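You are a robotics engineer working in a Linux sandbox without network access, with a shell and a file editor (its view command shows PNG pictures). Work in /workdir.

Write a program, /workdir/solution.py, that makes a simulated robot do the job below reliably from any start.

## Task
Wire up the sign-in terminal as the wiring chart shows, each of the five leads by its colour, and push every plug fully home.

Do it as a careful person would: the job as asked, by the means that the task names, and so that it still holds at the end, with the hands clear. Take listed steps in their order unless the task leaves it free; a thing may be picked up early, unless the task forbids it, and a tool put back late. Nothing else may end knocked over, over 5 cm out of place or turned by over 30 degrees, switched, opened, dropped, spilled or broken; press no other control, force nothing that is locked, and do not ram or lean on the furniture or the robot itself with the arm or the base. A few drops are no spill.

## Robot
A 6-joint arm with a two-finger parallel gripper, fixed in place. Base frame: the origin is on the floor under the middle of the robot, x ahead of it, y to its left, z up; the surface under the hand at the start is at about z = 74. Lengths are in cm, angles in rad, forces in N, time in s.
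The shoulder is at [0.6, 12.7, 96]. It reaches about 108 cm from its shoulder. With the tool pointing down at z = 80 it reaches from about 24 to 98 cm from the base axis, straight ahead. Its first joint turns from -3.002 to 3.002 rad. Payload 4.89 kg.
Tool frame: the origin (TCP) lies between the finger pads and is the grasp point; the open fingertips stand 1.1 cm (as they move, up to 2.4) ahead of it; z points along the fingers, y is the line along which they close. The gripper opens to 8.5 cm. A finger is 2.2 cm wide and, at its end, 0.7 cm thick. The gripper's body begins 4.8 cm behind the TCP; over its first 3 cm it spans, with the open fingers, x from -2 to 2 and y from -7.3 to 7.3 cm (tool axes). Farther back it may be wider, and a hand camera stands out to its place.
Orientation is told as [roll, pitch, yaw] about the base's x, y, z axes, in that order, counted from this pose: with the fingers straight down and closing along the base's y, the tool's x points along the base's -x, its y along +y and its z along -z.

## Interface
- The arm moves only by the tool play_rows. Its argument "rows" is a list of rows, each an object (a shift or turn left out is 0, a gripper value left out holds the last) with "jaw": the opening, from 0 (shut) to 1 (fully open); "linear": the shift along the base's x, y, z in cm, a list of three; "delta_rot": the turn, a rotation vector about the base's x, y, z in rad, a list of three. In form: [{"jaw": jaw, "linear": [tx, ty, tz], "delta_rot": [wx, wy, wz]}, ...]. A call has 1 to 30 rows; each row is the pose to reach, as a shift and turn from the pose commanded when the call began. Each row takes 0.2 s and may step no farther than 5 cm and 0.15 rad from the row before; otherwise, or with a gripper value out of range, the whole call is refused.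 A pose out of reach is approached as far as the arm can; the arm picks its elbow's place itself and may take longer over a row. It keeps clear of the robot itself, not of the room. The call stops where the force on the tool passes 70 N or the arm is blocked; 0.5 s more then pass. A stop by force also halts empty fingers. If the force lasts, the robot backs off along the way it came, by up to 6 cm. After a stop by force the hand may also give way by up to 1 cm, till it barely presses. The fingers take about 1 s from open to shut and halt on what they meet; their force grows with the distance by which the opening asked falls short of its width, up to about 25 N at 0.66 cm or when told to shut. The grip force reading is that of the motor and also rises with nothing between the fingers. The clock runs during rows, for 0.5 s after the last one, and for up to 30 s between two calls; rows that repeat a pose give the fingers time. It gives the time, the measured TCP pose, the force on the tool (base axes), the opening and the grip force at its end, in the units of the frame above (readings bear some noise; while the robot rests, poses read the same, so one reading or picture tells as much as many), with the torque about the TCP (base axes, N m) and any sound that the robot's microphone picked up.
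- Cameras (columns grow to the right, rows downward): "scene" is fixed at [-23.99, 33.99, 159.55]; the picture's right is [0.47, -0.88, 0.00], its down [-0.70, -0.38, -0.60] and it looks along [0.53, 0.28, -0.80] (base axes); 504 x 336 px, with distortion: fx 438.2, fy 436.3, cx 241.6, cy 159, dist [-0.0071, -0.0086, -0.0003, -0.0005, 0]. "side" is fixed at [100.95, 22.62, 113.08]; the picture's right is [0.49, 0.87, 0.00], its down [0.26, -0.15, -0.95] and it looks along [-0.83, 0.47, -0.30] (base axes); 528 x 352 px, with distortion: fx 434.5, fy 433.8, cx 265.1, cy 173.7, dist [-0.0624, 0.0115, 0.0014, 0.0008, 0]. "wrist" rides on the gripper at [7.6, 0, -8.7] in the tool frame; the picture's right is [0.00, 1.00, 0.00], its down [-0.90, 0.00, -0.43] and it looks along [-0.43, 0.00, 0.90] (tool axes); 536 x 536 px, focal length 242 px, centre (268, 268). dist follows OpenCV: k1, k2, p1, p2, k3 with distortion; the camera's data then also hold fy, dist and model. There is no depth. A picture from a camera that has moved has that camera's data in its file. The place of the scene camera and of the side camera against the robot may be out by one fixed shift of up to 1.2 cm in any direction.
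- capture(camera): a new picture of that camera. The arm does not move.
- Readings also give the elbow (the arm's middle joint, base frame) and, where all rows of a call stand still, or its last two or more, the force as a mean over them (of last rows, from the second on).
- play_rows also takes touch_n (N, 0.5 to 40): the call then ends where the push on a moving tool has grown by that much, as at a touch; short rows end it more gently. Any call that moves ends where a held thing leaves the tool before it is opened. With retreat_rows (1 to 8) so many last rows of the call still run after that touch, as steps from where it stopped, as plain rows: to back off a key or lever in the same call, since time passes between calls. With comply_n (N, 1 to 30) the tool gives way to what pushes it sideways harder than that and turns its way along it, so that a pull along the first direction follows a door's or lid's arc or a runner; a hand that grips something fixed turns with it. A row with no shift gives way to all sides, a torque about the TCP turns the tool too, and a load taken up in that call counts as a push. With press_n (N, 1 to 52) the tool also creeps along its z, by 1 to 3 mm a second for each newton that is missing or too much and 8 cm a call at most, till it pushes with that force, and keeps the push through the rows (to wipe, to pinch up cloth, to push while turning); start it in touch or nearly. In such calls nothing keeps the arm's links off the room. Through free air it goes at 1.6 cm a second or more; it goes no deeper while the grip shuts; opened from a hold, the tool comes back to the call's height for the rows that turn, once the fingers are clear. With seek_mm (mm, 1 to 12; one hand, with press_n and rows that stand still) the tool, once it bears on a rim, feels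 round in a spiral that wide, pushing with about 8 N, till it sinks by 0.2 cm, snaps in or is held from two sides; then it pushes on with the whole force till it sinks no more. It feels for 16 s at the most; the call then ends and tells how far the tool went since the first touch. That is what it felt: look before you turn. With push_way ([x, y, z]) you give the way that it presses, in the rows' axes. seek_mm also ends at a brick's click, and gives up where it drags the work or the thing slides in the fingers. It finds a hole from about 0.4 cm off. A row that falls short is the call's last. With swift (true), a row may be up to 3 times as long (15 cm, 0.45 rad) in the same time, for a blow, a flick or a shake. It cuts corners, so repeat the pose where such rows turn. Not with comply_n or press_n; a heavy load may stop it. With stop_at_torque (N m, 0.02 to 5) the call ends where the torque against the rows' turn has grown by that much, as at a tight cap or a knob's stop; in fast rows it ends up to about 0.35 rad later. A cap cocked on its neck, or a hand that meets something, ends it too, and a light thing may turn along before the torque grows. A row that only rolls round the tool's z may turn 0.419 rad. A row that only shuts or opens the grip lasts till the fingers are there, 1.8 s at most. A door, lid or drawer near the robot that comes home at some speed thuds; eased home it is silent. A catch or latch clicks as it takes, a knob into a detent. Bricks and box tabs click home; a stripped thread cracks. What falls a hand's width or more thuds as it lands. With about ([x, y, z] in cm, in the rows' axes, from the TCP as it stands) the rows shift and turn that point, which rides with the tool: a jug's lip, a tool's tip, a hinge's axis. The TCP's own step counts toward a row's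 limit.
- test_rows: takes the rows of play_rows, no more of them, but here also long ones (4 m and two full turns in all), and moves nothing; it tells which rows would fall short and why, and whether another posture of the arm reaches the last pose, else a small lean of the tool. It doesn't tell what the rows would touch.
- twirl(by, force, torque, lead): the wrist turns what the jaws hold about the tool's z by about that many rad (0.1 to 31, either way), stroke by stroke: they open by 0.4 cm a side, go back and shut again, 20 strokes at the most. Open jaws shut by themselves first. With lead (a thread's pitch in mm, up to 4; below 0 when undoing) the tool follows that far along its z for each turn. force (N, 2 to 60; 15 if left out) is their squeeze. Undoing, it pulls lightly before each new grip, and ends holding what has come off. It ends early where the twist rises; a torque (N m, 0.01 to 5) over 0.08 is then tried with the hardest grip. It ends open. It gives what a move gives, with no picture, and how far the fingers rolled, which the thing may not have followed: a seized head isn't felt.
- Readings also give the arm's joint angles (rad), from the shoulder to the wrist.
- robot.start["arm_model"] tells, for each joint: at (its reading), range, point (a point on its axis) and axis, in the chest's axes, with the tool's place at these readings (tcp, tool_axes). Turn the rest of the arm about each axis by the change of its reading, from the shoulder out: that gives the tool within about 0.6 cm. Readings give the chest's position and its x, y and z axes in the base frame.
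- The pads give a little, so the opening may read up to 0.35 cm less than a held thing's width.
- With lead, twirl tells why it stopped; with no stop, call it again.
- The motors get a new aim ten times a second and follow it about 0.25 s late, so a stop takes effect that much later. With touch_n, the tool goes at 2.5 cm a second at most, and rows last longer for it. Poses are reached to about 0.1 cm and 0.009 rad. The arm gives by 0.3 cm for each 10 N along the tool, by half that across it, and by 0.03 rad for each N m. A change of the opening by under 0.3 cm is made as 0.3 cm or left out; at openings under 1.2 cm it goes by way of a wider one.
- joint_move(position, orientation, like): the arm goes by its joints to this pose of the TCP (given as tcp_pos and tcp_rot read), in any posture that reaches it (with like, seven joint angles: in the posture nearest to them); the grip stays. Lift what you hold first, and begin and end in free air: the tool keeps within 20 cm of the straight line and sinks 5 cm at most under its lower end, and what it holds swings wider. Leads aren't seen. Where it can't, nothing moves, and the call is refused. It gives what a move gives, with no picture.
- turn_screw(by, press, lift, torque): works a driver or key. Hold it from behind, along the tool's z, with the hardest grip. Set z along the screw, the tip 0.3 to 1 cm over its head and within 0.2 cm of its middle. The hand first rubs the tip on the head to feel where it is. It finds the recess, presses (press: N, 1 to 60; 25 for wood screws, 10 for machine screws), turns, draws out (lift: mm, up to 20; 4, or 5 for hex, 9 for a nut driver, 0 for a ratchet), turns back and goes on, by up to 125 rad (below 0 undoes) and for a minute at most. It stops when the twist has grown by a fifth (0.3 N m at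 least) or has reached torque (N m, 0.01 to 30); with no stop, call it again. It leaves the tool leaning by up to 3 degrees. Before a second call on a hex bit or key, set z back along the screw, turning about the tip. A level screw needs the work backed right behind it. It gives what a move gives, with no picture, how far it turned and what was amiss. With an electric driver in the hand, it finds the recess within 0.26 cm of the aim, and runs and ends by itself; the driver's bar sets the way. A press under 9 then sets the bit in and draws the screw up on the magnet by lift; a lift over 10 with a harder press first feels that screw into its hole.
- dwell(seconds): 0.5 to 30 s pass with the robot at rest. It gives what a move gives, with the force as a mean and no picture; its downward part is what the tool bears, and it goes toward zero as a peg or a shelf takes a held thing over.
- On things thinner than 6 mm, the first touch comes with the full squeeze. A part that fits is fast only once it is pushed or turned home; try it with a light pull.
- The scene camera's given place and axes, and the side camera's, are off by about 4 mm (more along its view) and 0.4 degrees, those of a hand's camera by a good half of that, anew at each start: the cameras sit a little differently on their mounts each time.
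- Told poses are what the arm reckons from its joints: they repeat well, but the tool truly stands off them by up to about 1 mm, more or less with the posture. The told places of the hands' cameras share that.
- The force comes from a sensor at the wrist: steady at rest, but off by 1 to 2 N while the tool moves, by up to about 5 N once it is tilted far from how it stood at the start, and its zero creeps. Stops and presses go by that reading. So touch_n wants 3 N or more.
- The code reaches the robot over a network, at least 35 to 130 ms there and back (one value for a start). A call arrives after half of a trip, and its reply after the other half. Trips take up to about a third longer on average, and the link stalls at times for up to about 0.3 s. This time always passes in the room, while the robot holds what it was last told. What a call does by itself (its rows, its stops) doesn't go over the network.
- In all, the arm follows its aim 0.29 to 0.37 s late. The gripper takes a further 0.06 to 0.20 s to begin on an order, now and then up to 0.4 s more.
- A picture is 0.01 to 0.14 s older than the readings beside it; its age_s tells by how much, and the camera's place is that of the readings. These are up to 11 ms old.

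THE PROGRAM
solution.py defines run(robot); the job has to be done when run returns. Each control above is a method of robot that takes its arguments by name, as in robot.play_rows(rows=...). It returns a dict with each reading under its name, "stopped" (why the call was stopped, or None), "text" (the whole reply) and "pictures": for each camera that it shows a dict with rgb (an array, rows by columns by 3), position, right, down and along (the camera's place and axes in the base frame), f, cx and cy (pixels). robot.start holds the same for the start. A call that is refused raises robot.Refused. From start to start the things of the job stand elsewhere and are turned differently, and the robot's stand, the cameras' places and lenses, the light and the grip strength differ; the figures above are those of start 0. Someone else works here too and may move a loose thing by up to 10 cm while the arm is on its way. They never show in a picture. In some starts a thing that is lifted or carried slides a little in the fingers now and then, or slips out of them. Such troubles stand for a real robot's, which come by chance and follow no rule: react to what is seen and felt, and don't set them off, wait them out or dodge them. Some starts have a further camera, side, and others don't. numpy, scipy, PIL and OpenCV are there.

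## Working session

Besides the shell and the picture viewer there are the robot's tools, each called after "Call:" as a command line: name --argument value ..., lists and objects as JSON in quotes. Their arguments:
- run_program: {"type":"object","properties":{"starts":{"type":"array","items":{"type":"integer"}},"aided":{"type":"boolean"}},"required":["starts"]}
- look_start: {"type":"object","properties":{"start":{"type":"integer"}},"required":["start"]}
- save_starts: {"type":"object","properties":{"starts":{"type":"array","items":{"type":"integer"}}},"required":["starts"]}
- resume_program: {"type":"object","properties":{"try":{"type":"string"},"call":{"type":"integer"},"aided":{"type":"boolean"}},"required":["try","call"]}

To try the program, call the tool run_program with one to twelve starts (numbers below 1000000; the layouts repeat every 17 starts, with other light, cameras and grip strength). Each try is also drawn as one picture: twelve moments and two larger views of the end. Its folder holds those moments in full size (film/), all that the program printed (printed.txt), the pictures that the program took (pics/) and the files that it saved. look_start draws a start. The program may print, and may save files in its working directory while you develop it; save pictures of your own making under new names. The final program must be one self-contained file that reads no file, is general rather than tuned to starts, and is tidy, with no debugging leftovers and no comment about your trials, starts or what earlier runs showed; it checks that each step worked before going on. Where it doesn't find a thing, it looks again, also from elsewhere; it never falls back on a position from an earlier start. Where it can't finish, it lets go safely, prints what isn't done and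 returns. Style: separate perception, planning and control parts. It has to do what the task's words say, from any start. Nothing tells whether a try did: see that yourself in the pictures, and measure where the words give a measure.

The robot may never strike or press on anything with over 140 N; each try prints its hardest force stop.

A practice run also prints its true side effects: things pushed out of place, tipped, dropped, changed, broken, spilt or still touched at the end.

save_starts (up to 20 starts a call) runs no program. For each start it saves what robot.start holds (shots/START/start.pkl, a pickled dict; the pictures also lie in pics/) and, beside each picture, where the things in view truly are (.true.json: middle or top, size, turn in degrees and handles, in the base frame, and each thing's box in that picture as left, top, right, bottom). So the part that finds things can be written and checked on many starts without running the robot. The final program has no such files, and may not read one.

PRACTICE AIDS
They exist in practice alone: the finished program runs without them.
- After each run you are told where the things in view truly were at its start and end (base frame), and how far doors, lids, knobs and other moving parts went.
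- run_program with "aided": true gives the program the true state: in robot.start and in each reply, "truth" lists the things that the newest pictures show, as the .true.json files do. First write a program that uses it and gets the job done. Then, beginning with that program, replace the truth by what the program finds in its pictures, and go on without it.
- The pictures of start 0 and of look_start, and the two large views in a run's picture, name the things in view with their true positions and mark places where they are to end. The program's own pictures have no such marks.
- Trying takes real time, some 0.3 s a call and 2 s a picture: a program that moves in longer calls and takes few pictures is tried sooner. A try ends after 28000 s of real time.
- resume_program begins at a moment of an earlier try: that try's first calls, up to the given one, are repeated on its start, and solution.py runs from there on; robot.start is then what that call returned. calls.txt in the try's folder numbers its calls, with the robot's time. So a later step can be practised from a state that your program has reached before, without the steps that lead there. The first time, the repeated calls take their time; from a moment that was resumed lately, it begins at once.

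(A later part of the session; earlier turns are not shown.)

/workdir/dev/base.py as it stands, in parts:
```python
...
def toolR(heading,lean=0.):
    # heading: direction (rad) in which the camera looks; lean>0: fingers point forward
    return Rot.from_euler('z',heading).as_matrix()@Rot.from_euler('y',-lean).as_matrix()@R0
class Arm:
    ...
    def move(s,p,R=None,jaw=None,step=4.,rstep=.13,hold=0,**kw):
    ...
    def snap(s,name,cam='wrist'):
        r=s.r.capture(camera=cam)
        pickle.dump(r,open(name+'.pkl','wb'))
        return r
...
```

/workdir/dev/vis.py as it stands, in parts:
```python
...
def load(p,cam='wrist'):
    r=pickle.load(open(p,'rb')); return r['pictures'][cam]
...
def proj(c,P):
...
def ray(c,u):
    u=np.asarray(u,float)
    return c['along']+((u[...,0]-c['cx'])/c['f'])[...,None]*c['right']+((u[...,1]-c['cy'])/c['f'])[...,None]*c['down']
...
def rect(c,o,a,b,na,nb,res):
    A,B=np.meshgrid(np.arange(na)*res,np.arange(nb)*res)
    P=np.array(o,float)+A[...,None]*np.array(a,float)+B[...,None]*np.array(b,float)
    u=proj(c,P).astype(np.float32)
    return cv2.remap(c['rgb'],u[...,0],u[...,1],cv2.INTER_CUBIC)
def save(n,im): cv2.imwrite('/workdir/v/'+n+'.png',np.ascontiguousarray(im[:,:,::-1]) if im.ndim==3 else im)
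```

Call:
run_program --starts '[9,10,11,12,13,14,15,16]' --aided true

```text
start 9: the program ran to its end; ended at 8 s after 6 calls; force stops 0; side effects: none; picture: runs/005_start9/film.png
truly, at the start (base frame, cm): blue lead middle [31.5, 58.3, 74.2]; blue plug middle [53.5, 54.9, 74.6], turned -99.0 degrees; blue plug middle [9.6, 61.6, 74.6], turned 81.0 degrees; red lead middle [36.3, 47.3, 74.2]; red plug middle [14.3, 49.9, 74.6], turned 83.0 degrees; red plug middle [58.3, 44.7, 74.6], turned -97.0 degrees; green lead middle [39.9, 61.0, 74.5]; green plug middle [61.8, 64.1, 74.6], turned -87.0 degrees; green plug middle [18.2, 60.9, 74.8], turned 76.0 degrees; yellow lead middle [57.0, 49.0, 74.2]; yellow plug middle [34.6, 50.1, 74.6], turned 87.0 degrees; yellow plug middle [79.3, 47.9, 74.6], turned -93.0 degrees; black lead middle [47.3, 59.8, 74.2]; black plug middle [69.2, 56.5, 74.6], turned -99.0 degrees; black plug middle [25.8, 64.6, 74.6], turned 76.0 degrees; wiring chart middle [50.3, 87.4, 88.7], turned 2.0 degrees
truly, at the end (base frame, cm): blue lead middle [31.5, 58.3, 74.2]; blue plug middle [53.5, 54.9, 74.6], turned -99.0 degrees; blue plug middle [9.6, 61.6, 74.6], turned 81.0 degrees; red lead middle [36.3, 47.3, 74.2]; red plug middle [14.3, 49.9, 74.6], turned 83.0 degrees; red plug middle [58.3, 44.7, 74.6], turned -97.0 degrees; green lead middle [39.9, 61.0, 74.5]; green plug middle [61.8, 64.1, 74.6], turned -87.0 degrees; green plug middle [18.2, 60.9, 74.8], turned 76.0 degrees; yellow lead middle [57.0, 49.0, 74.2]; yellow plug middle [34.6, 50.1, 74.6], turned 87.0 degrees; yellow plug middle [79.3, 47.9, 74.6], turned -93.0 degrees; black lead middle [47.3, 59.8, 74.2]; black plug middle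 [69.2, 56.5, 74.6], turned -99.0 degrees; black plug middle [25.8, 64.6, 74.6], turned 76.0 degrees; wiring chart middle [50.3, 87.4, 88.7], turned 2.0 degrees

start 10: the program ran to its end; ended at 8 s after 6 calls; force stops 0; side effects: none; picture: runs/005_start10/film.png
truly, at the start (base frame, cm): blue lead middle [30.9, 66.2, 74.2]; blue plug middle [53.0, 63.9, 74.6], turned -95.0 degrees; blue plug middle [9.1, 69.4, 74.6], turned 74.0 degrees; red lead middle [35.2, 51.2, 74.2]; red plug middle [13.7, 45.6, 74.6], turned 105.0 degrees; red plug middle [56.6, 56.9, 74.6], turned -75.0 degrees; green lead middle [32.8, 72.0, 74.2]; green plug middle [55.1, 71.0, 74.6], turned -93.0 degrees; green plug middle [10.4, 73.0, 74.6], turned 87.0 degrees; yellow lead middle [46.0, 61.2, 74.2]; yellow plug middle [23.7, 60.0, 74.6], turned 94.0 degrees; yellow plug middle [68.3, 62.7, 74.6], turned -85.0 degrees; black lead middle [41.3, 68.3, 74.2]; black plug middle [63.5, 67.8, 74.6], turned -91.0 degrees; black plug middle [19.2, 68.8, 74.6], turned 89.0 degrees
truly, at the end (base frame, cm): blue lead middle [30.9, 66.2, 74.2]; blue plug middle [53.0, 63.9, 74.6], turned -95.0 degrees; blue plug middle [9.1, 69.4, 74.6], turned 74.0 degrees; red lead middle [35.2, 51.2, 74.2]; red plug middle [13.7, 45.6, 74.6], turned 105.0 degrees; red plug middle [56.6, 56.9, 74.6], turned -75.0 degrees; green lead middle [32.8, 72.0, 74.2]; green plug middle [55.1, 71.0, 74.6], turned -93.0 degrees; green plug middle [10.4, 73.0, 74.6], turned 87.0 degrees; yellow lead middle [46.0, 61.2, 74.2]; yellow plug middle [23.7, 60.0, 74.6], turned 94.0 degrees; yellow plug middle [68.3, 62.7, 74.6], turned -85.0 degrees; black lead middle [41.3, 68.3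, 74.2]; black plug middle [63.5, 67.8, 74.6], turned -91.0 degrees; black plug middle [19.2, 68.8, 74.6], turned 89.0 degrees; wiring chart middle [30.4, 98.2, 88.7], turned 5.0 degrees

start 11: the program ran to its end; ended at 8 s after 6 calls; force stops 0; side effects: none; picture: runs/005_start11/film.png
truly, at the start (base frame, cm): blue lead middle [32.1, 50.9, 74.2]; blue plug middle [54.2, 52.6, 74.6], turned -86.0 degrees; blue plug middle [10.0, 49.3, 74.6], turned 94.0 degrees; red lead middle [39.6, 46.3, 74.2]; red plug middle [18.4, 45.4, 74.6], turned 116.0 degrees; red plug middle [61.1, 43.8, 74.6], turned -78.0 degrees; green lead middle [26.1, 60.6, 74.2]; green plug middle [48.5, 62.3, 74.6], turned -87.0 degrees; green plug middle [3.8, 58.8, 74.6], turned 95.0 degrees; yellow lead middle [40.1, 43.6, 74.3]; yellow plug middle [18.1, 40.5, 74.6], turned 100.0 degrees; yellow plug middle [61.7, 49.3, 74.6], turned -71.0 degrees; black lead middle [40.1, 63.3, 74.2]; black plug middle [62.1, 61.9, 74.6], turned -94.0 degrees; black plug middle [17.9, 64.4, 74.6], turned 87.0 degrees
truly, at the end (base frame, cm): blue lead middle [32.1, 50.9, 74.2]; blue plug middle [54.2, 52.6, 74.6], turned -86.0 degrees; blue plug middle [10.0, 49.3, 74.6], turned 94.0 degrees; red lead middle [39.6, 46.3, 74.2]; red plug middle [18.4, 45.4, 74.6], turned 116.0 degrees; red plug middle [61.1, 43.8, 74.6], turned -78.0 degrees; green lead middle [26.1, 60.6, 74.2]; green plug middle [48.5, 62.3, 74.6], turned -87.0 degrees; green plug middle [3.8, 58.8, 74.6], turned 95.0 degrees; yellow lead middle [40.1, 43.6, 74.3]; yellow plug middle [18.1, 40.5, 74.6], turned 100.0 degrees; yellow plug middle [61.7, 49.3, 74.6], turned -71.0 degrees; black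 lead middle [40.1, 63.3, 74.2]; black plug middle [62.1, 61.9, 74.6], turned -94.0 degrees; black plug middle [17.9, 64.4, 74.6], turned 87.0 degrees; wiring chart middle [33.5, 88.2, 88.7], turned -1.0 degrees

start 12: the program ran to its end; ended at 8 s after 6 calls; force stops 0; side effects: none; picture: runs/005_start12/film.png
truly, at the start (base frame, cm): blue lead middle [25.9, 60.0, 74.4]; blue plug middle [47.7, 63.4, 74.6], turned -81.0 degrees; blue plug middle [4.0, 56.7, 74.6], turned 99.0 degrees; red lead middle [37.4, 50.9, 74.2]; red plug middle [15.3, 52.3, 74.6], turned 87.0 degrees; red plug middle [59.5, 49.6, 74.6], turned -94.0 degrees; green lead middle [31.7, 72.2, 74.2]; green plug middle [54.0, 70.3, 74.6], turned -93.0 degrees; green plug middle [9.4, 73.3, 74.6], turned 88.0 degrees; yellow lead middle [44.0, 64.8, 74.3]; yellow plug middle [22.4, 58.9, 74.8], turned 107.0 degrees; yellow plug middle [65.7, 70.0, 74.6], turned -76.0 degrees; black lead middle [31.8, 71.5, 74.3]; black plug middle [53.4, 74.5, 74.6], turned -94.0 degrees; black plug middle [10.2, 68.1, 74.6], turned 92.0 degrees
truly, at the end (base frame, cm): blue lead middle [25.9, 60.0, 74.4]; blue plug middle [47.7, 63.4, 74.6], turned -81.0 degrees; blue plug middle [4.0, 56.7, 74.6], turned 99.0 degrees; red lead middle [37.4, 50.9, 74.2]; red plug middle [15.3, 52.3, 74.6], turned 87.0 degrees; red plug middle [59.5, 49.6, 74.6], turned -94.0 degrees; green lead middle [31.7, 72.2, 74.2]; green plug middle [54.0, 70.3, 74.6], turned -93.0 degrees; green plug middle [9.4, 73.3, 74.6], turned 88.0 degrees; yellow lead middle [44.0, 64.8, 74.3]; yellow plug middle [22.4, 58.9, 74.8], turned 107.0 degrees; yellow plug middle [65.7, 70.0, 74.6], turned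 -76.0 degrees; black lead middle [31.8, 71.5, 74.3]; black plug middle [53.4, 74.5, 74.6], turned -94.0 degrees; black plug middle [10.2, 68.1, 74.6], turned 92.0 degrees; wiring chart middle [25.5, 97.2, 88.7], turned 1.0 degrees

start 13: the program ran to its end; ended at 8 s after 6 calls; force stops 0; side effects: none; picture: runs/005_start13/film.png
truly, at the start (base frame, cm): blue lead middle [26.7, 55.0, 74.3]; blue plug middle [48.8, 52.9, 74.6], turned -93.0 degrees; blue plug middle [4.8, 57.9, 74.6], turned 84.0 degrees; red lead middle [36.4, 54.7, 74.2]; red plug middle [15.1, 49.9, 74.6], turned 96.0 degrees; red plug middle [57.7, 59.5, 74.6], turned -89.0 degrees; green lead middle [42.8, 62.3, 74.2]; green plug middle [65.2, 60.8, 74.6], turned -94.0 degrees; green plug middle [20.5, 63.7, 74.6], turned 86.0 degrees; yellow lead middle [47.3, 50.3, 74.2]; yellow plug middle [24.9, 49.6, 74.6], turned 92.0 degrees; yellow plug middle [69.6, 51.0, 74.6], turned -88.0 degrees; black lead middle [41.5, 59.2, 74.5]; black plug middle [62.2, 52.2, 74.6], turned -106.0 degrees; black plug middle [20.6, 58.4, 74.6], turned 120.0 degrees; wiring chart middle [34.3, 87.8, 88.7], turned 6.0 degrees
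truly, at the end (base frame, cm): blue lead middle [26.7, 55.0, 74.3]; blue plug middle [48.8, 52.9, 74.6], turned -93.0 degrees; blue plug middle [4.8, 57.9, 74.6], turned 84.0 degrees; red lead middle [36.4, 54.7, 74.2]; red plug middle [15.1, 49.9, 74.6], turned 96.0 degrees; red plug middle [57.7, 59.5, 74.6], turned -89.0 degrees; green lead middle [42.8, 62.3, 74.2]; green plug middle [65.2, 60.8, 74.6], turned -94.0 degrees; green plug middle [20.5, 63.7, 74.6], turned 86.0 degrees; yellow lead middle [47.3, 50.3, 74.2]; yellow plug middle [24.9, 49.6, 74.6], turned 92.0 degrees; yellow plug middle [69.6, 51.0, 74.6], turned -88.0 degrees; black lead middle [41.5, 59.2, 74.5]; black plug middle [62.2, 52.2, 74.6], turned -106.0 degrees; black plug middle [20.6, 58.4, 74.6], turned 120.0 degrees; wiring chart middle [34.3, 87.8, 88.7], turned 6.0 degrees

start 14: the program ran to its end; ended at 8 s after 6 calls; force stops 0; side effects: none; picture: runs/005_start14/film.png
truly, at the start (base frame, cm): blue lead middle [33.7, 58.5, 74.2]; blue plug middle [55.8, 56.1, 74.6], turned -95.0 degrees; blue plug middle [11.8, 61.3, 74.6], turned 83.0 degrees; red lead middle [57.4, 49.9, 74.3]; red plug middle [36.0, 44.5, 74.6], turned 102.0 degrees; red plug middle [79.1, 52.4, 74.6], turned -90.0 degrees; green lead middle [48.0, 62.1, 74.2]; green plug middle [70.3, 61.1, 74.6], turned -93.0 degrees; green plug middle [25.6, 63.1, 74.6], turned 87.0 degrees; yellow lead middle [57.0, 48.0, 74.2]; yellow plug middle [34.8, 49.3, 74.6], turned 95.0 degrees; yellow plug middle [79.3, 45.5, 74.6], turned -95.0 degrees; black lead middle [46.8, 54.6, 74.2]; black plug middle [69.0, 53.9, 74.6], turned -93.0 degrees; black plug middle [24.6, 55.5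, 74.6], turned 88.0 degrees
truly, at the end (base frame, cm): blue lead middle [33.7, 58.5, 74.2]; blue plug middle [55.8, 56.1, 74.6], turned -95.0 degrees; blue plug middle [11.8, 61.3, 74.6], turned 83.0 degrees; red lead middle [57.4, 49.9, 74.3]; red plug middle [36.0, 44.5, 74.6], turned 102.0 degrees; red plug middle [79.1, 52.4, 74.6], turned -90.0 degrees; green lead middle [48.0, 62.1, 74.2]; green plug middle [70.3, 61.1, 74.6], turned -93.0 degrees; green plug middle [25.6, 63.1, 74.6], turned 87.0 degrees; yellow lead middle [57.0, 48.0, 74.2]; yellow plug middle [34.8, 49.3, 74.6], turned 95.0 degrees; yellow plug middle [79.3, 45.5, 74.6], turned -95.0 degrees; black lead middle [46.8, 54.6, 74.2]; black plug middle [69.0, 53.9, 74.6], turned -93.0 degrees; black plug middle [24.6, 55.5, 74.6], turned 88.0 degrees; wiring chart middle [51.3, 89.1, 88.7], turned 0.0 degrees

start 15: the program ran to its end; ended at 8 s after 6 calls; force stops 0; side effects: none; picture: runs/005_start15/film.png
truly, at the start (base frame, cm): blue lead middle [26.7, 52.1, 74.2]; blue plug middle [48.5, 55.7, 74.6], turned -81.0 degrees; blue plug middle [4.8, 48.5, 74.6], turned 99.0 degrees; red lead middle [50.5, 58.7, 74.4]; red plug middle [28.4, 60.2, 74.6], turned 93.0 degrees; red plug middle [72.6, 57.3, 74.6], turned -92.0 degrees; green lead middle [39.5, 61.3, 74.2]; green plug middle [61.9, 60.8, 74.6], turned -91.0 degrees; green plug middle [17.1, 61.4, 74.6], turned 93.0 degrees; yellow lead middle [54.3, 50.1, 74.2]; yellow plug middle [31.9, 51.4, 74.6], turned 87.0 degrees; yellow plug middle [76.6, 48.8, 74.6], turned -93.0 degrees; black lead middle [31.7, 59.0, 74.3]; black plug middle [53.6, 59.3, 74.6], turned -97.0 degrees; black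 plug middle [9.7, 57.6, 74.6], turned 92.0 degrees
truly, at the end (base frame, cm): blue lead middle [26.7, 52.1, 74.2]; blue plug middle [48.5, 55.7, 74.6], turned -81.0 degrees; blue plug middle [4.8, 48.5, 74.6], turned 99.0 degrees; red lead middle [50.5, 58.7, 74.4]; red plug middle [28.4, 60.2, 74.6], turned 93.0 degrees; red plug middle [72.6, 57.3, 74.6], turned -92.0 degrees; green lead middle [39.5, 61.3, 74.2]; green plug middle [61.9, 60.8, 74.6], turned -91.0 degrees; green plug middle [17.1, 61.4, 74.6], turned 93.0 degrees; yellow lead middle [54.3, 50.1, 74.2]; yellow plug middle [31.9, 51.4, 74.6], turned 87.0 degrees; yellow plug middle [76.6, 48.8, 74.6], turned -93.0 degrees; black lead middle [31.7, 59.0, 74.3]; black plug middle [53.6, 59.3, 74.6], turned -97.0 degrees; black plug middle [9.7, 57.6, 74.6], turned 92.0 degrees; wiring chart middle [45.7, 88.2, 88.7], turned 4.0 degrees

start 16: the program ran to its end; ended at 8 s after 6 calls; force stops 0; side effects: none; picture: runs/005_start16/film.png
truly, at the start (base frame, cm): blue lead middle [41.9, 64.8, 74.2]; blue plug middle [63.7, 68.4, 74.6], turned -80.0 degrees; blue plug middle [20.1, 61.3, 74.6], turned 97.0 degrees; red lead middle [40.4, 51.4, 74.2]; red plug middle [18.5, 54.9, 74.6], turned 81.0 degrees; red plug middle [62.2, 48.0, 74.6], turned -99.0 degrees; green lead middle [27.6, 73.8, 74.2]; green plug middle [49.9, 71.8, 74.6], turned -95.0 degrees; green plug middle [5.3, 75.9, 74.6], turned 85.0 degrees; yellow lead middle [50.0, 62.4, 74.2]; yellow plug middle [28.1, 58.4, 74.6], turned 101.0 degrees; yellow plug middle [72.0, 66.5, 74.6], turned -79.0 degrees; black lead middle [37.3, 63.8, 74.4]; black plug middle [59.0, 62.8, 74.6], turned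 -72.0 degrees; black plug middle [15.5, 66.0, 74.6], turned 99.0 degrees
truly, at the end (base frame, cm): blue lead middle [41.9, 64.8, 74.2]; blue plug middle [63.7, 68.4, 74.6], turned -80.0 degrees; blue plug middle [20.1, 61.3, 74.6], turned 97.0 degrees; red lead middle [40.4, 51.4, 74.2]; red plug middle [18.5, 54.9, 74.6], turned 81.0 degrees; red plug middle [62.2, 48.0, 74.6], turned -99.0 degrees; green lead middle [27.6, 73.8, 74.2]; green plug middle [49.9, 71.8, 74.6], turned -95.0 degrees; green plug middle [5.3, 75.9, 74.6], turned 85.0 degrees; yellow lead middle [50.0, 62.4, 74.2]; yellow plug middle [28.1, 58.4, 74.6], turned 101.0 degrees; yellow plug middle [72.0, 66.5, 74.6], turned -79.0 degrees; black lead middle [37.3, 63.8, 74.4]; black plug middle [59.0, 62.8, 74.6], turned -72.0 degrees; black plug middle [15.5, 66.0, 74.6], turned 99.0 degrees; wiring chart middle [32.3, 98.4, 88.7], turned 4.0 degrees
```

```bash
cd /workdir/dev; python3 -c "
from vis import *
import glob
ims=[]
for i in range(17):
    D=glob.glob(f'../runs/00[45]_start{i}')[0]
    r=pickle.load(open(D+'/over2.pkl','rb')); c=r['pictures']['wrist']
    ims.append(rect(c,[-15,92,74],[1,0,0],[0,-1,0],530,270,0.2))
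ims.append(0*ims[0])
save('a',np.vstack([np.hstack(ims[i:i+3]) for i in range(0,18,3)]))
"
```

```text
(no output)
```

View /workdir/v/a.png

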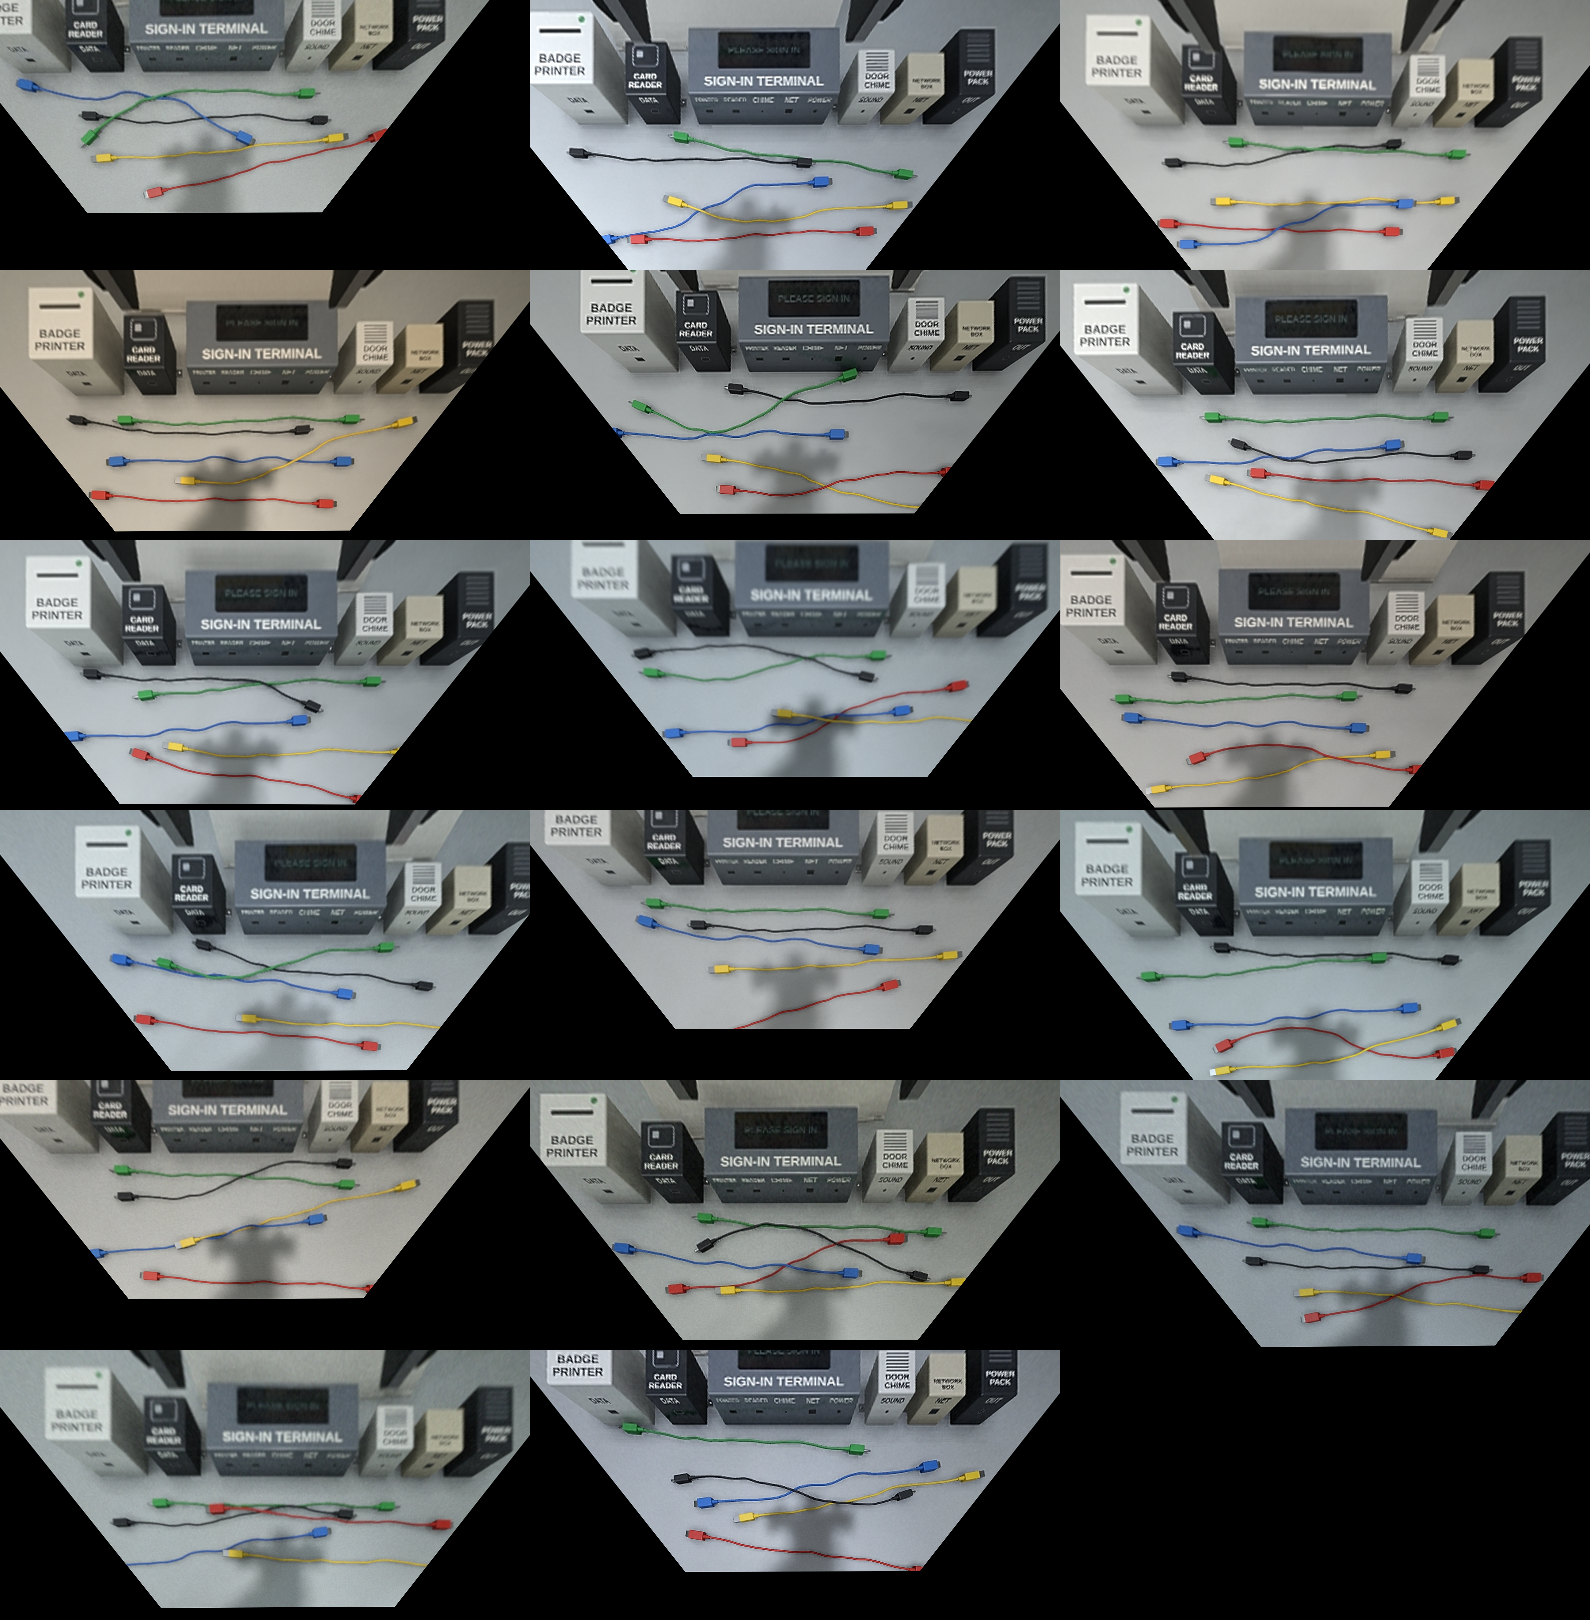

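```bash
cd /workdir/dev; cat > ba.py <<'EOF'
from vis import *
import sys, glob, itertools
from scipy.spatial.transform import Rotation as Rot
from scipy.optimize import least_squares
def corrected(c,x):
    M=np.array([c['right'],c['down'],c['along']]).T
    M2=M@Rot.from_rotvec(x[3:6]).as_matrix()
    d=dict(c); d['position']=c['position']+M@x[:3]; d['right'],d['down'],d['along']=M2.T
    if len(x)>6: d['f']=c['f']*(1+x[6])
    return d
def ba(C,usef=False):
    sift=cv2.SIFT_create(contrastThreshold=0.02)
    K=[]
    for c in C:
        g=cv2.resize(cv2.cvtColor(c['rgb'],cv2.COLOR_RGB2GRAY),None,fx=2,fy=2,interpolation=cv2.INTER_CUBIC)
        k,d=sift.detectAndCompute(g,None); K.append(((np.array([p.pt for p in k])-0.25+.5)/2-.5+.5,d))
    M=[]
    for i,j in itertools.combinations(range(len(C)),2):
        if np.linalg.norm(C[i]['position']-C[j]['position'])<3: continue
        ms=[m for m,n in cv2.BFMatcher().knnMatch(K[i][1],K[j][1],k=2) if m.distance<.7*n.distance]
        if not ms: continue
        a=K[i][0][[m.queryIdx for m in ms]]; b=K[j][0][[m.trainIdx for m in ms]]
        ok=np.linalg.norm(a-b,axis=1)>3
        M.append([i,j,a[ok],b[ok]])
    def res(x):
        D=[corrected(c,x) for c in C]; out=[]
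        for i,j,a,b in M:
            r1=ray(D[i],a); r2=ray(D[j],b); r1/=np.linalg.norm(r1,axis=1)[:,None]; r2/=np.linalg.norm(r2,axis=1)[:,None]
            t=D[j]['position']-D[i]['position']
            n1=np.cross(t,r1); n2=np.cross(t,r2)
            out.append(241*(n1*r2).sum(1)/np.sqrt((n1**2).sum(1)+(n2**2).sum(1)))
        return np.concatenate(out)
    x=np.zeros(7 if usef else 6)
    r=res(x); k=0
    for m in M:
        n=len(m[2]); ok=abs(r[k:k+n])<6; k+=n; m[2]=m[2][ok]; m[3]=m[3][ok]
    s=least_squares(res,x,loss='cauchy',f_scale=.3)
    cov=np.linalg.inv(s.jac.T@s.jac)*.3**2
    return s.x,np.sqrt(np.diag(cov)),len(s.fun),np.median(abs(s.fun))
if __name__=='__main__':
    C=[load(f) for f in glob.glob(sys.argv[1]+'/*.pkl')]
    np.set_printoptions(precision=4,suppress=True)
    print(ba(C)); print(ba(C,True))
EOF
python3 ba.py ../runs/003_start0
cat > fing.py <<'EOF'
from ba import *
from scipy.ndimage import map_coordinates, gaussian_filter
CAM=dict(position=np.array([7.56,0,-8.70]),right=np.array([0,1.,0]),along=np.array([-.4305,0,.9026]),down=np.array([-.9026,0,-.4305]),f=241.6,cx=268.,cy=268.)
def edges(m):
    hw,tip,xw,base=m
    E=[]
    for s in (1,-1):
        E+= [([xw,s*(hw+.2),tip],[xw,s*(hw+.55),tip],s), ([xw-.4,s*hw,tip],[-xw+.4,s*hw,tip],-s), ([-xw,s*hw,tip-.5],[-xw,s*hw,tip-3.2],-s),
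             ([xw,s*(hw+.25),base],[xw,s*(hw+.6),base],s)]
    return E
def measure(g,x,m,rng):
    c=corrected(CAM,x); out=[]
    for ei,(a,b,s) in enumerate(edges(m)):
        P=np.linspace(a,b,8); u=proj(c,P)-.5; t=u[-1]-u[0]; t/=np.linalg.norm(t); n=np.array([-t[1],t[0]])*s
        o=np.arange(-rng,rng+.01,.1)
        q=u[:,None]+o[None,:,None]*n
        v=map_coordinates(g,[q[...,1],q[...,0]],order=3)
        d=-np.gradient(v,axis=1); k=d.argmax(1)
        for i in range(8): out.append((ei,i,*(u[i]+o[k[i]]*n+.5),*n,d[i,k[i]]))
    return np.array(out)
def resid(x,m,o):
    c=corrected(CAM,x); P=np.concatenate([np.linspace(a,b,8) for a,b,s in edges(m)])
    return ((proj(c,P)-o[:,2:4])*o[:,4:6]).sum(1)
def fit(rgb,m,x0=None):
    g=gaussian_filter(rgb.astype(float).mean(2),.7); x=np.zeros(6)
    for rng in (8,4,2):
        o=measure(g,x,m,rng)
        x=least_squares(lambda x:np.r_[resid(x,m,o),x[3:]/.003*.3],x,loss='cauchy',f_scale=.3 if rng<8 else 1).x
    return x,o
if __name__=='__main__':
    np.set_printoptions(precision=3,suppress=True,linewidth=150)
    m=[4.25,1.1,1.1,-2.65]; X=[]
    for i in range(17):
        D=glob.glob(f'../runs/00[45]_start{i}')[0]
        x,o=fit(load(D+'/tips.pkl')['rgb'],m); X.append(x)
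        print(i,x,np.median(resid(x,m,o).reshape(8,8),1).round(1))
    print(np.mean(X,0),np.std(X,0))
EOF
python3 fing.py
```

```text
(array([ 4.2841, -0.4186,  0.2658,  0.0064,  0.0017,  0.0062]), array([1.8797, 0.0433, 0.0215, 0.0007, 0.0004, 0.0002]), 2416, np.float64(0.4470508299623812))
(array([ 3.7515, -0.4661,  0.2307,  0.0061,  0.0018,  0.0062,  0.0026]), array([1.9772, 0.0436, 0.0269, 0.0007, 0.0004, 0.0002, 0.0011]), 2416, np.float64(0.44751957087825306))
0 [ 0.142 -0.5    0.199 -0.029 -0.026 -0.013] [ 0.1  0.  -0.2 -0.  -1.3  0.1 -0.1  0.9]
1 [ 0.065  0.476 -0.382  0.063  0.001 -0.   ] [-0.   0.2 -1.2 -0.   0.   0.1 -1.7  0. ]
2 [-0.85  -0.185 -0.688 -0.006  0.06  -0.01 ] [ 0.   0.1 -1.1 -0.1  0.  -0.  -1.  -0. ]
3 [ 0.022  0.691 -0.41   0.069  0.005  0.002] [-0.   0.2 -1.4 -0.   0.   0.2 -1.6  0. ]
4 [ 0.02   0.594 -0.269  0.06  -0.007  0.003] [ 0.   0.2 -1.6 -0.  -0.1  0.1 -1.4  0. ]
5 [-0.148  0.405 -0.344  0.068 -0.001  0.001] [ 0.   0.1 -1.8 -0.  -0.   0.2 -1.5 -0. ]
6 [ 0.06   0.673 -0.052  0.066 -0.002  0.002] [ 0.   0.1 -1.9 -0.  -0.1  0.2 -1.5  0. ]
7 [-0.318 -0.776  0.647 -0.076  0.022 -0.01 ] [ 0.1 -0.2  1.6 -0.   0.1 -0.1  1.7  0. ]
8 [-0.244  0.065 -0.257  0.007 -0.001 -0.   ] [-2.   0.1 -0.1 -0.  -0.8  0.  -0.1  0. ]
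9 [ 0.125  0.613 -0.387  0.069 -0.004 -0.001] [-0.  -0.  -1.9  0.  -0.1  0.1 -1.4 -0. ]
10 [-0.13   0.457 -0.263  0.064 -0.    -0.001] [ 0.   0.2 -1.5 -0.  -0.   0.1 -1.9 -0. ]
11 [ 0.034 -0.026  0.738 -0.008 -0.001  0.001] [ 1.  -0.1  0.1  0.  -0.4 -0.1  0.2  0.1]
12 [-0.025  0.585 -0.739  0.071  0.003  0.003] [-0.1  0.1 -1.5  0.   0.   0.1 -1.6 -0.1]
13 [-0.213 -0.232  0.218 -0.023  0.001 -0.047] [-0.1  0.2 -0.2 -0.1  0.1 -0.2  0.6 -0.7]
14 [-0.16   0.53  -0.204  0.067 -0.001 -0.004] [-0.   0.2 -1.7  0.  -0.   0.1 -1.4  0. ]
15 [ 0.144  0.873 -0.035  0.075  0.007 -0.003] [-0.1  0.1 -1.7  0.  -0.   0.2 -1.9 -0.1]
16 [ 0.024  0.512 -0.277  0.068  0.011 -0.001] [-0.1  0.3 -1.3  0.   0.   0.2 -1.6 -0. ]
[-0.085  0.28  -0.147  0.036  0.004 -0.005] [0.235 0.455 0.392 0.046 0.017 0.012]
```

```bash
cd /workdir/dev; python3 - <<'EOF'
import re
s=open('fing.py').read()
s=s.replace(""",
             ([xw,s*(hw+.25),base],[xw,s*(hw+.6),base],s)]""","]")
s=s.replace("x[3:]/.003*.3]","x[3:]/.003*np.array([3,3,.5])]").replace("reshape(8,8)","reshape(6,8)")
open('fing.py','w').write(s)
EOF
python3 fing.py; cd ..; cat dev/base.py > solution.py; cat >> solution.py <<'EOF'
def run(robot):
    a=Arm(robot)
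    H=np.pi/2
    P=np.array([t['centre'] for t in robot.start['truth'] if 'plug' in t['name']])
    c=P.mean(0); tgt=np.array([c[0],P[:,1].max()+6,78.])
    a.move([c[0],c[1]-10,90],toolR(H,0.0),hold=2); a.snap('tips')
    k=0
    for h,l,roll,d in [(0,.3,0,24),(.6,.3,0,24),(.6,.6,0,24),(0,.7,0,22),(-.6,.6,0,24),(-.6,.2,0,24),(0,.2,.4,24),(0,.2,-.4,24),(0,-.1,0,26),(0,.5,0,30)]:
        R=toolR(H+h,l)@Rot.from_euler('x',roll).as_matrix()
        al=R@np.array([-.25,0,.97]); cam=tgt-al*d*1.1
        a.move(cam-R@np.array([7.56,0,-8.7]),R,hold=3); a.snap('cal%d'%k); k+=1
EOF
```

```text
0 [-0.055 -0.107 -0.129  0.     0.     0.004] [-0.1  0.8 -0.1 -1.6  1.  -0.2]
1 [ 0.075 -0.271 -0.234  0.     0.     0.   ] [-0.  0. -2.  0. -0. -2.]
2 [ 0.037 -0.116 -0.742  0.    -0.    -0.002] [-0.   0.1 -2.  -0.   0.1 -2. ]
3 [ 0.096 -0.127 -0.263  0.     0.     0.002] [ 0.   0.1 -2.  -0.   0.1 -2. ]
4 [-0.083 -0.11  -0.132  0.     0.     0.003] [-0.  0. -2. -0.  0. -2.]
5 [-0.159 -0.399 -0.166  0.     0.     0.001] [-0.  0. -2.  0.  0. -2.]
6 [ 0.032 -0.088  0.095  0.     0.     0.002] [-0.   0.  -2.  -0.   0.1 -2. ]
7 [-0.12  -0.055 -0.077 -0.    -0.    -0.017] [ 0.6 -0.1  0.2 -0.  -2.1  0.1]
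8 [-0.249 -0.009 -0.232  0.    -0.     0.   ] [-1.6  0.1 -0.1 -0.8  0.1 -0.1]
9 [ 0.058 -0.203 -0.222  0.     0.    -0.001] [-0.  0. -2. -0.  0. -2.]
10 [-0.131 -0.289 -0.109  0.    -0.    -0.   ] [-0.   0.1 -2.   0.   0.1 -2. ]
11 [ 0.057 -0.106  0.648 -0.    -0.     0.02 ] [ 1.7 -0.   0.1 -0.1  0.1 -1.9]
12 [ 0.047 -0.192 -0.526  0.     0.     0.019] [-1.7  0.1 -0.3 -0.   0.  -2. ]
13 [-0.078 -0.294 -0.033 -0.    -0.     0.005] [ 0.6 -0.1  0.6  0.1 -0.1  0.1]
14 [-0.173 -0.249 -0.042  0.    -0.    -0.004] [-0.   0.1 -2.   0.   0.1 -2. ]
15 [ 0.241  0.011  0.122  0.    -0.    -0.003] [-0.   0.1 -2.   0.   0.  -2. ]
16 [ 0.179 -0.285 -0.117  0.     0.     0.   ] [-0.   0.1 -1.9  0.   0.1 -2. ]
[-0.013 -0.17  -0.127  0.    -0.     0.002] [0.128 0.111 0.279 0.    0.    0.008]
```

Call:
run_program --starts '[0,8]' --aided true

```text
start 0: the program ran to its end; ended at 28 s after 22 calls; force stops 0; side effects: none; picture: runs/006_start0/film.png
truly, at the start (base frame, cm): blue lead middle [12.9, 71.0, 74.3]; blue plug middle [33.2, 63.8, 74.6], turned -115.0 degrees; blue plug middle [-8.6, 74.2, 74.6], turned 77.0 degrees; red lead middle [37.7, 58.5, 74.2]; red plug middle [16.1, 53.3, 74.6], turned 104.0 degrees; red plug middle [59.1, 64.1, 74.6], turned -69.0 degrees; green lead middle [23.4, 71.6, 74.4]; green plug middle [45.5, 72.3, 74.6], turned -89.0 degrees; green plug middle [3.2, 63.9, 74.7], turned 132.0 degrees; yellow lead middle [28.5, 61.6, 74.2]; yellow plug middle [6.2, 60.0, 74.6], turned 94.0 degrees; yellow plug middle [50.8, 63.7, 74.6], turned -83.0 degrees; black lead middle [25.7, 67.7, 74.2]; black plug middle [47.7, 67.1, 74.6], turned -91.0 degrees; black plug middle [3.5, 68.2, 74.6], turned 87.0 degrees; blue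 tray middle [69.0, 7.0, 75.7], turned -90.0 degrees
truly, at the end (base frame, cm): blue lead middle [12.9, 71.0, 74.3]; blue plug middle [33.2, 63.8, 74.6], turned -115.0 degrees; blue plug middle [-8.6, 74.2, 74.6], turned 77.0 degrees; red lead middle [37.7, 58.5, 74.2]; red plug middle [16.1, 53.3, 74.6], turned 104.0 degrees; red plug middle [59.1, 64.1, 74.6], turned -69.0 degrees; green lead middle [23.4, 71.6, 74.4]; green plug middle [45.5, 72.3, 74.6], turned -89.0 degrees; green plug middle [3.2, 63.9, 74.7], turned 132.0 degrees; yellow lead middle [28.5, 61.6, 74.2]; yellow plug middle [6.2, 60.0, 74.6], turned 94.0 degrees; yellow plug middle [50.8, 63.7, 74.6], turned -83.0 degrees; black lead middle [25.7, 67.7, 74.2]; black plug middle [47.7, 67.1, 74.6], turned -91.0 degrees; black plug middle [3.5, 68.2, 74.6], turned 87.0 degrees; wiring chart middle [22.5, 97.0, 88.7], turned 3.0 degrees

start 8: the program ran to its end; ended at 29 s after 22 calls; force stops 0; side effects: none; picture: runs/006_start8/film.png
truly, at the start (base frame, cm): blue lead middle [22.2, 55.1, 74.2]; blue plug middle [44.3, 54.1, 74.6], turned -92.0 degrees; blue plug middle [0.1, 56.1, 74.6], turned 87.0 degrees; red lead middle [34.5, 49.0, 74.3]; red plug middle [12.9, 48.2, 74.6], turned 111.0 degrees; red plug middle [56.3, 45.9, 74.6], turned -90.0 degrees; green lead middle [20.4, 60.1, 74.2]; green plug middle [42.8, 60.4, 74.6], turned -89.0 degrees; green plug middle [-2.0, 59.8, 74.6], turned 91.0 degrees; yellow lead middle [27.2, 45.5, 74.2]; yellow plug middle [5.2, 42.0, 74.6], turned 99.0 degrees; yellow plug middle [49.2, 48.8, 74.6], turned -87.0 degrees; black lead middle [31.3, 63.1, 74.2]; black plug middle [53.4, 61.9, 74.6], turned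 -93.0 degrees; black plug middle [9.1, 64.2, 74.6], turned 87.0 degrees; wiring chart middle [38.7, 89.8, 88.7], turned 1.0 degrees
truly, at the end (base frame, cm): blue lead middle [22.2, 55.1, 74.2]; blue plug middle [44.3, 54.1, 74.6], turned -92.0 degrees; blue plug middle [0.1, 56.1, 74.6], turned 87.0 degrees; red lead middle [34.5, 49.0, 74.3]; red plug middle [12.9, 48.2, 74.6], turned 111.0 degrees; red plug middle [56.3, 45.9, 74.6], turned -90.0 degrees; green lead middle [20.4, 60.1, 74.2]; green plug middle [42.8, 60.4, 74.6], turned -89.0 degrees; green plug middle [-2.0, 59.8, 74.6], turned 91.0 degrees; yellow lead middle [27.2, 45.5, 74.2]; yellow plug middle [5.2, 42.0, 74.6], turned 99.0 degrees; yellow plug middle [49.2, 48.8, 74.6], turned -87.0 degrees; black lead middle [31.3, 63.1, 74.2]; black plug middle [53.4, 61.9, 74.6], turned -93.0 degrees; black plug middle [9.1, 64.2, 74.6], turned 87.0 degrees; wiring chart middle [38.7, 89.8, 88.7], turned 1.0 degrees
```

```bash
cd /workdir/dev; sed -i "s/(np.array(\[p.pt for p in k\])-0.25+.5)\/2-.5+.5/(np.array([p.pt for p in k])-0.25+.5)\/2/" ba.py; python3 ba.py ../runs/006_start0;python3 ba.py ../runs/006_start8; python3 -c "
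from fing import *
out=[]
for s in (0,8):
    C=[load(f) for f in glob.glob(f'../runs/006_start{s}/*.pkl')]
    x=ba(C)[0]; c=corrected(CAM,x)
    im=load(f'../runs/006_start{s}/tips.pkl')['rgb']; im=cv2.resize((255*(im/255.)**.6).astype(np.uint8),None,fx=5,fy=5,interpolation=cv2.INTER_CUBIC)
    for sg in (1,-1):
        P=np.array([[1.1,sg*4.25,1.1],[-1.1,sg*4.25,1.1],[-1.1,sg*4.25,-2.65],[1.1,sg*4.25,-2.65],[1.1,sg*4.25,1.1],[1.1,sg*5,1.1],[1.1,sg*5,-2.65]])
        cv2.polylines(im,[np.int32((proj(c,P)*5-.5)*16)],False,(255,0,255),1,cv2.LINE_AA,4)
    out.append(im[1480:2100,540:2140])
save('a',np.vstack(out))
"
```

```text
(array([-0.0585, -0.2645,  0.2217,  0.0059,  0.0007,  0.004 ]), array([0.0082, 0.0101, 0.0158, 0.0003, 0.0003, 0.0002]), 5732, np.float64(0.1474076734282629))
(array([-0.0586, -0.2727,  0.1665,  0.0056,  0.0007,  0.004 ,  0.0026]), array([0.0085, 0.0109, 0.0215, 0.0003, 0.0003, 0.0002, 0.0007]), 5732, np.float64(0.1458953731905973))
(array([-0.261 , -0.0523, -0.2608, -0.0011,  0.0006, -0.0025]), array([0.0079, 0.0102, 0.0186, 0.0003, 0.0003, 0.0002]), 5995, np.float64(0.12168716291398424))
(array([-0.2608, -0.0568, -0.283 , -0.0012,  0.0006, -0.0025,  0.0012]), array([0.0079, 0.0107, 0.0232, 0.0003, 0.0003, 0.0002, 0.0007]), 5995, np.float64(0.12128864829305536))
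```

View /workdir/v/a.png

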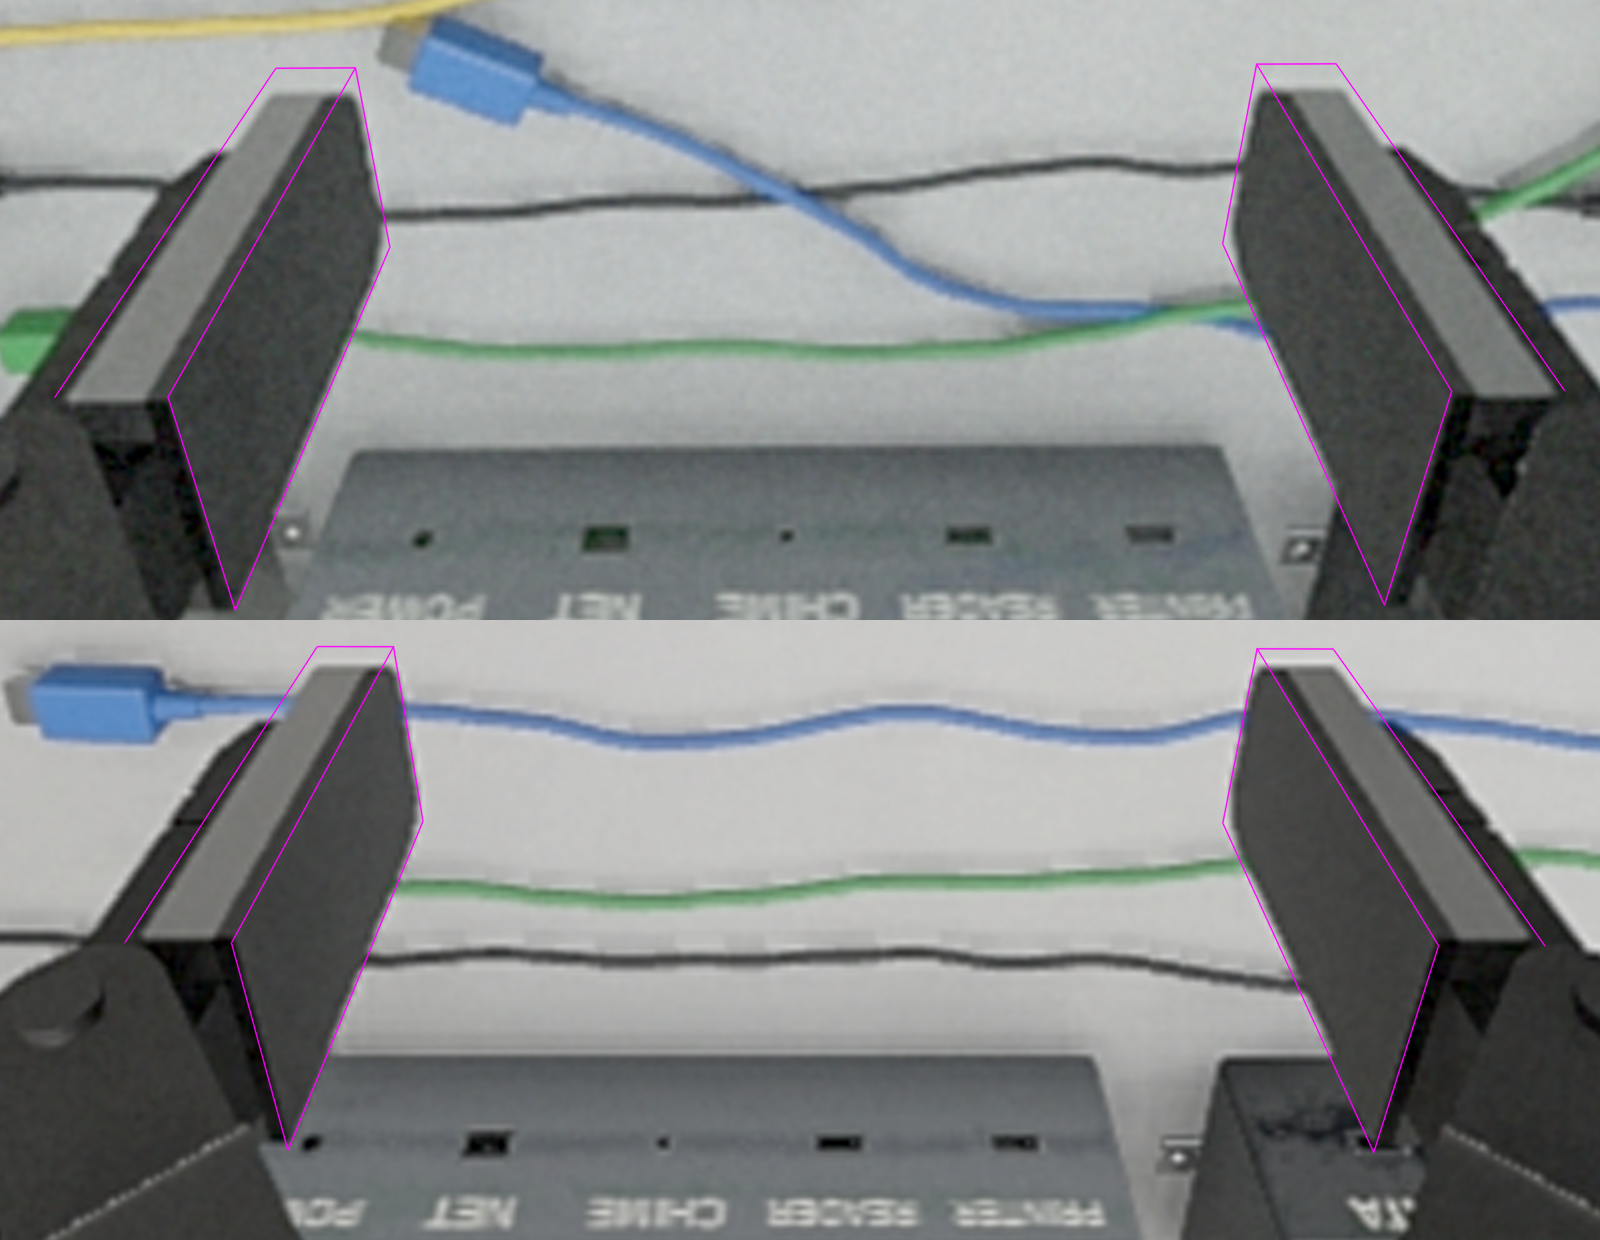

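```bash
cd /workdir/dev; cat > geo.py <<'EOF'
from ba import *
np.set_printoptions(precision=3,suppress=True,linewidth=150)
out=[]
for s,y0,x0 in ((0,77.2,-14),(8,69,-10)):
    X={0:[-0.0585,-0.2645,0.2217,0.0059,0.0007,0.004],8:[-0.261,-0.0523,-0.2608,-0.0011,0.0006,-0.0025]}[s]
    fs=sorted(glob.glob(f'../runs/006_start{s}/cal*.pkl'))+(sorted(glob.glob('../runs/003_start0/port*.pkl')) if s==0 else [])
    C=[corrected(load(f),np.array(X)) for f in fs]
    for c in C: c['cx']-=.5;c['cy']-=.5
    best=[]
    for y in np.arange(y0-2,y0+2,.05):
        I=np.array([cv2.cvtColor(rect(c,[x0+29,y,80],[1,0,0],[0,0,-1],200,45,.1),cv2.COLOR_RGB2GRAY) for c in C[:10]],np.float32)
        I=np.array([i-cv2.GaussianBlur(i,(0,0),4) for i in I]); I/=I.std((1,2))[:,None,None]+1e-6
        best.append(((I.mean(0)**2).mean(),y))
    y=max(best)[1]; print(s,max(best))
    I=np.array([rect(c,[x0,y,83],[1,0,0],[0,0,-1],1600,200,.05) for c in C],float); I[I.sum(3)==0]=np.nan
    out.append(np.nan_to_num(np.nanmedian(I,0)).astype(np.uint8))
    if s==0:
      for z in (80,):
        I=np.array([rect(c,[x0,y+13,z],[1,0,0],[0,-1,0],1600,280,.05) for c in C],float); I[I.sum(3)==0]=np.nan
        out.append(np.nan_to_num(np.nanmedian(I,0)).astype(np.uint8))
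      for n in ['port0','port22','port56']:
        c=corrected(load(f'../runs/003_start0/{n}.pkl'),np.array(X)); c['cx']-=.5;c['cy']-=.5
        out.append(rect(c,[x0,y,83],[1,0,0],[0,0,-1],1600,200,.05))
      out[-3:]=[np.hstack([out[-3][:,:520],out[-2][:,520:1080],out[-1][:,1080:]])]
im=np.vstack(out).copy()
for i in range(0,1600,100): cv2.line(im,(i,0),(i,8),(255,0,255))
save('a',im)
EOF
python3 -W ignore geo.py
```

```text
0 (np.float32(0.614545), np.float64(77.0499999999999))
8 (np.float32(0.6378295), np.float64(67.0))
```

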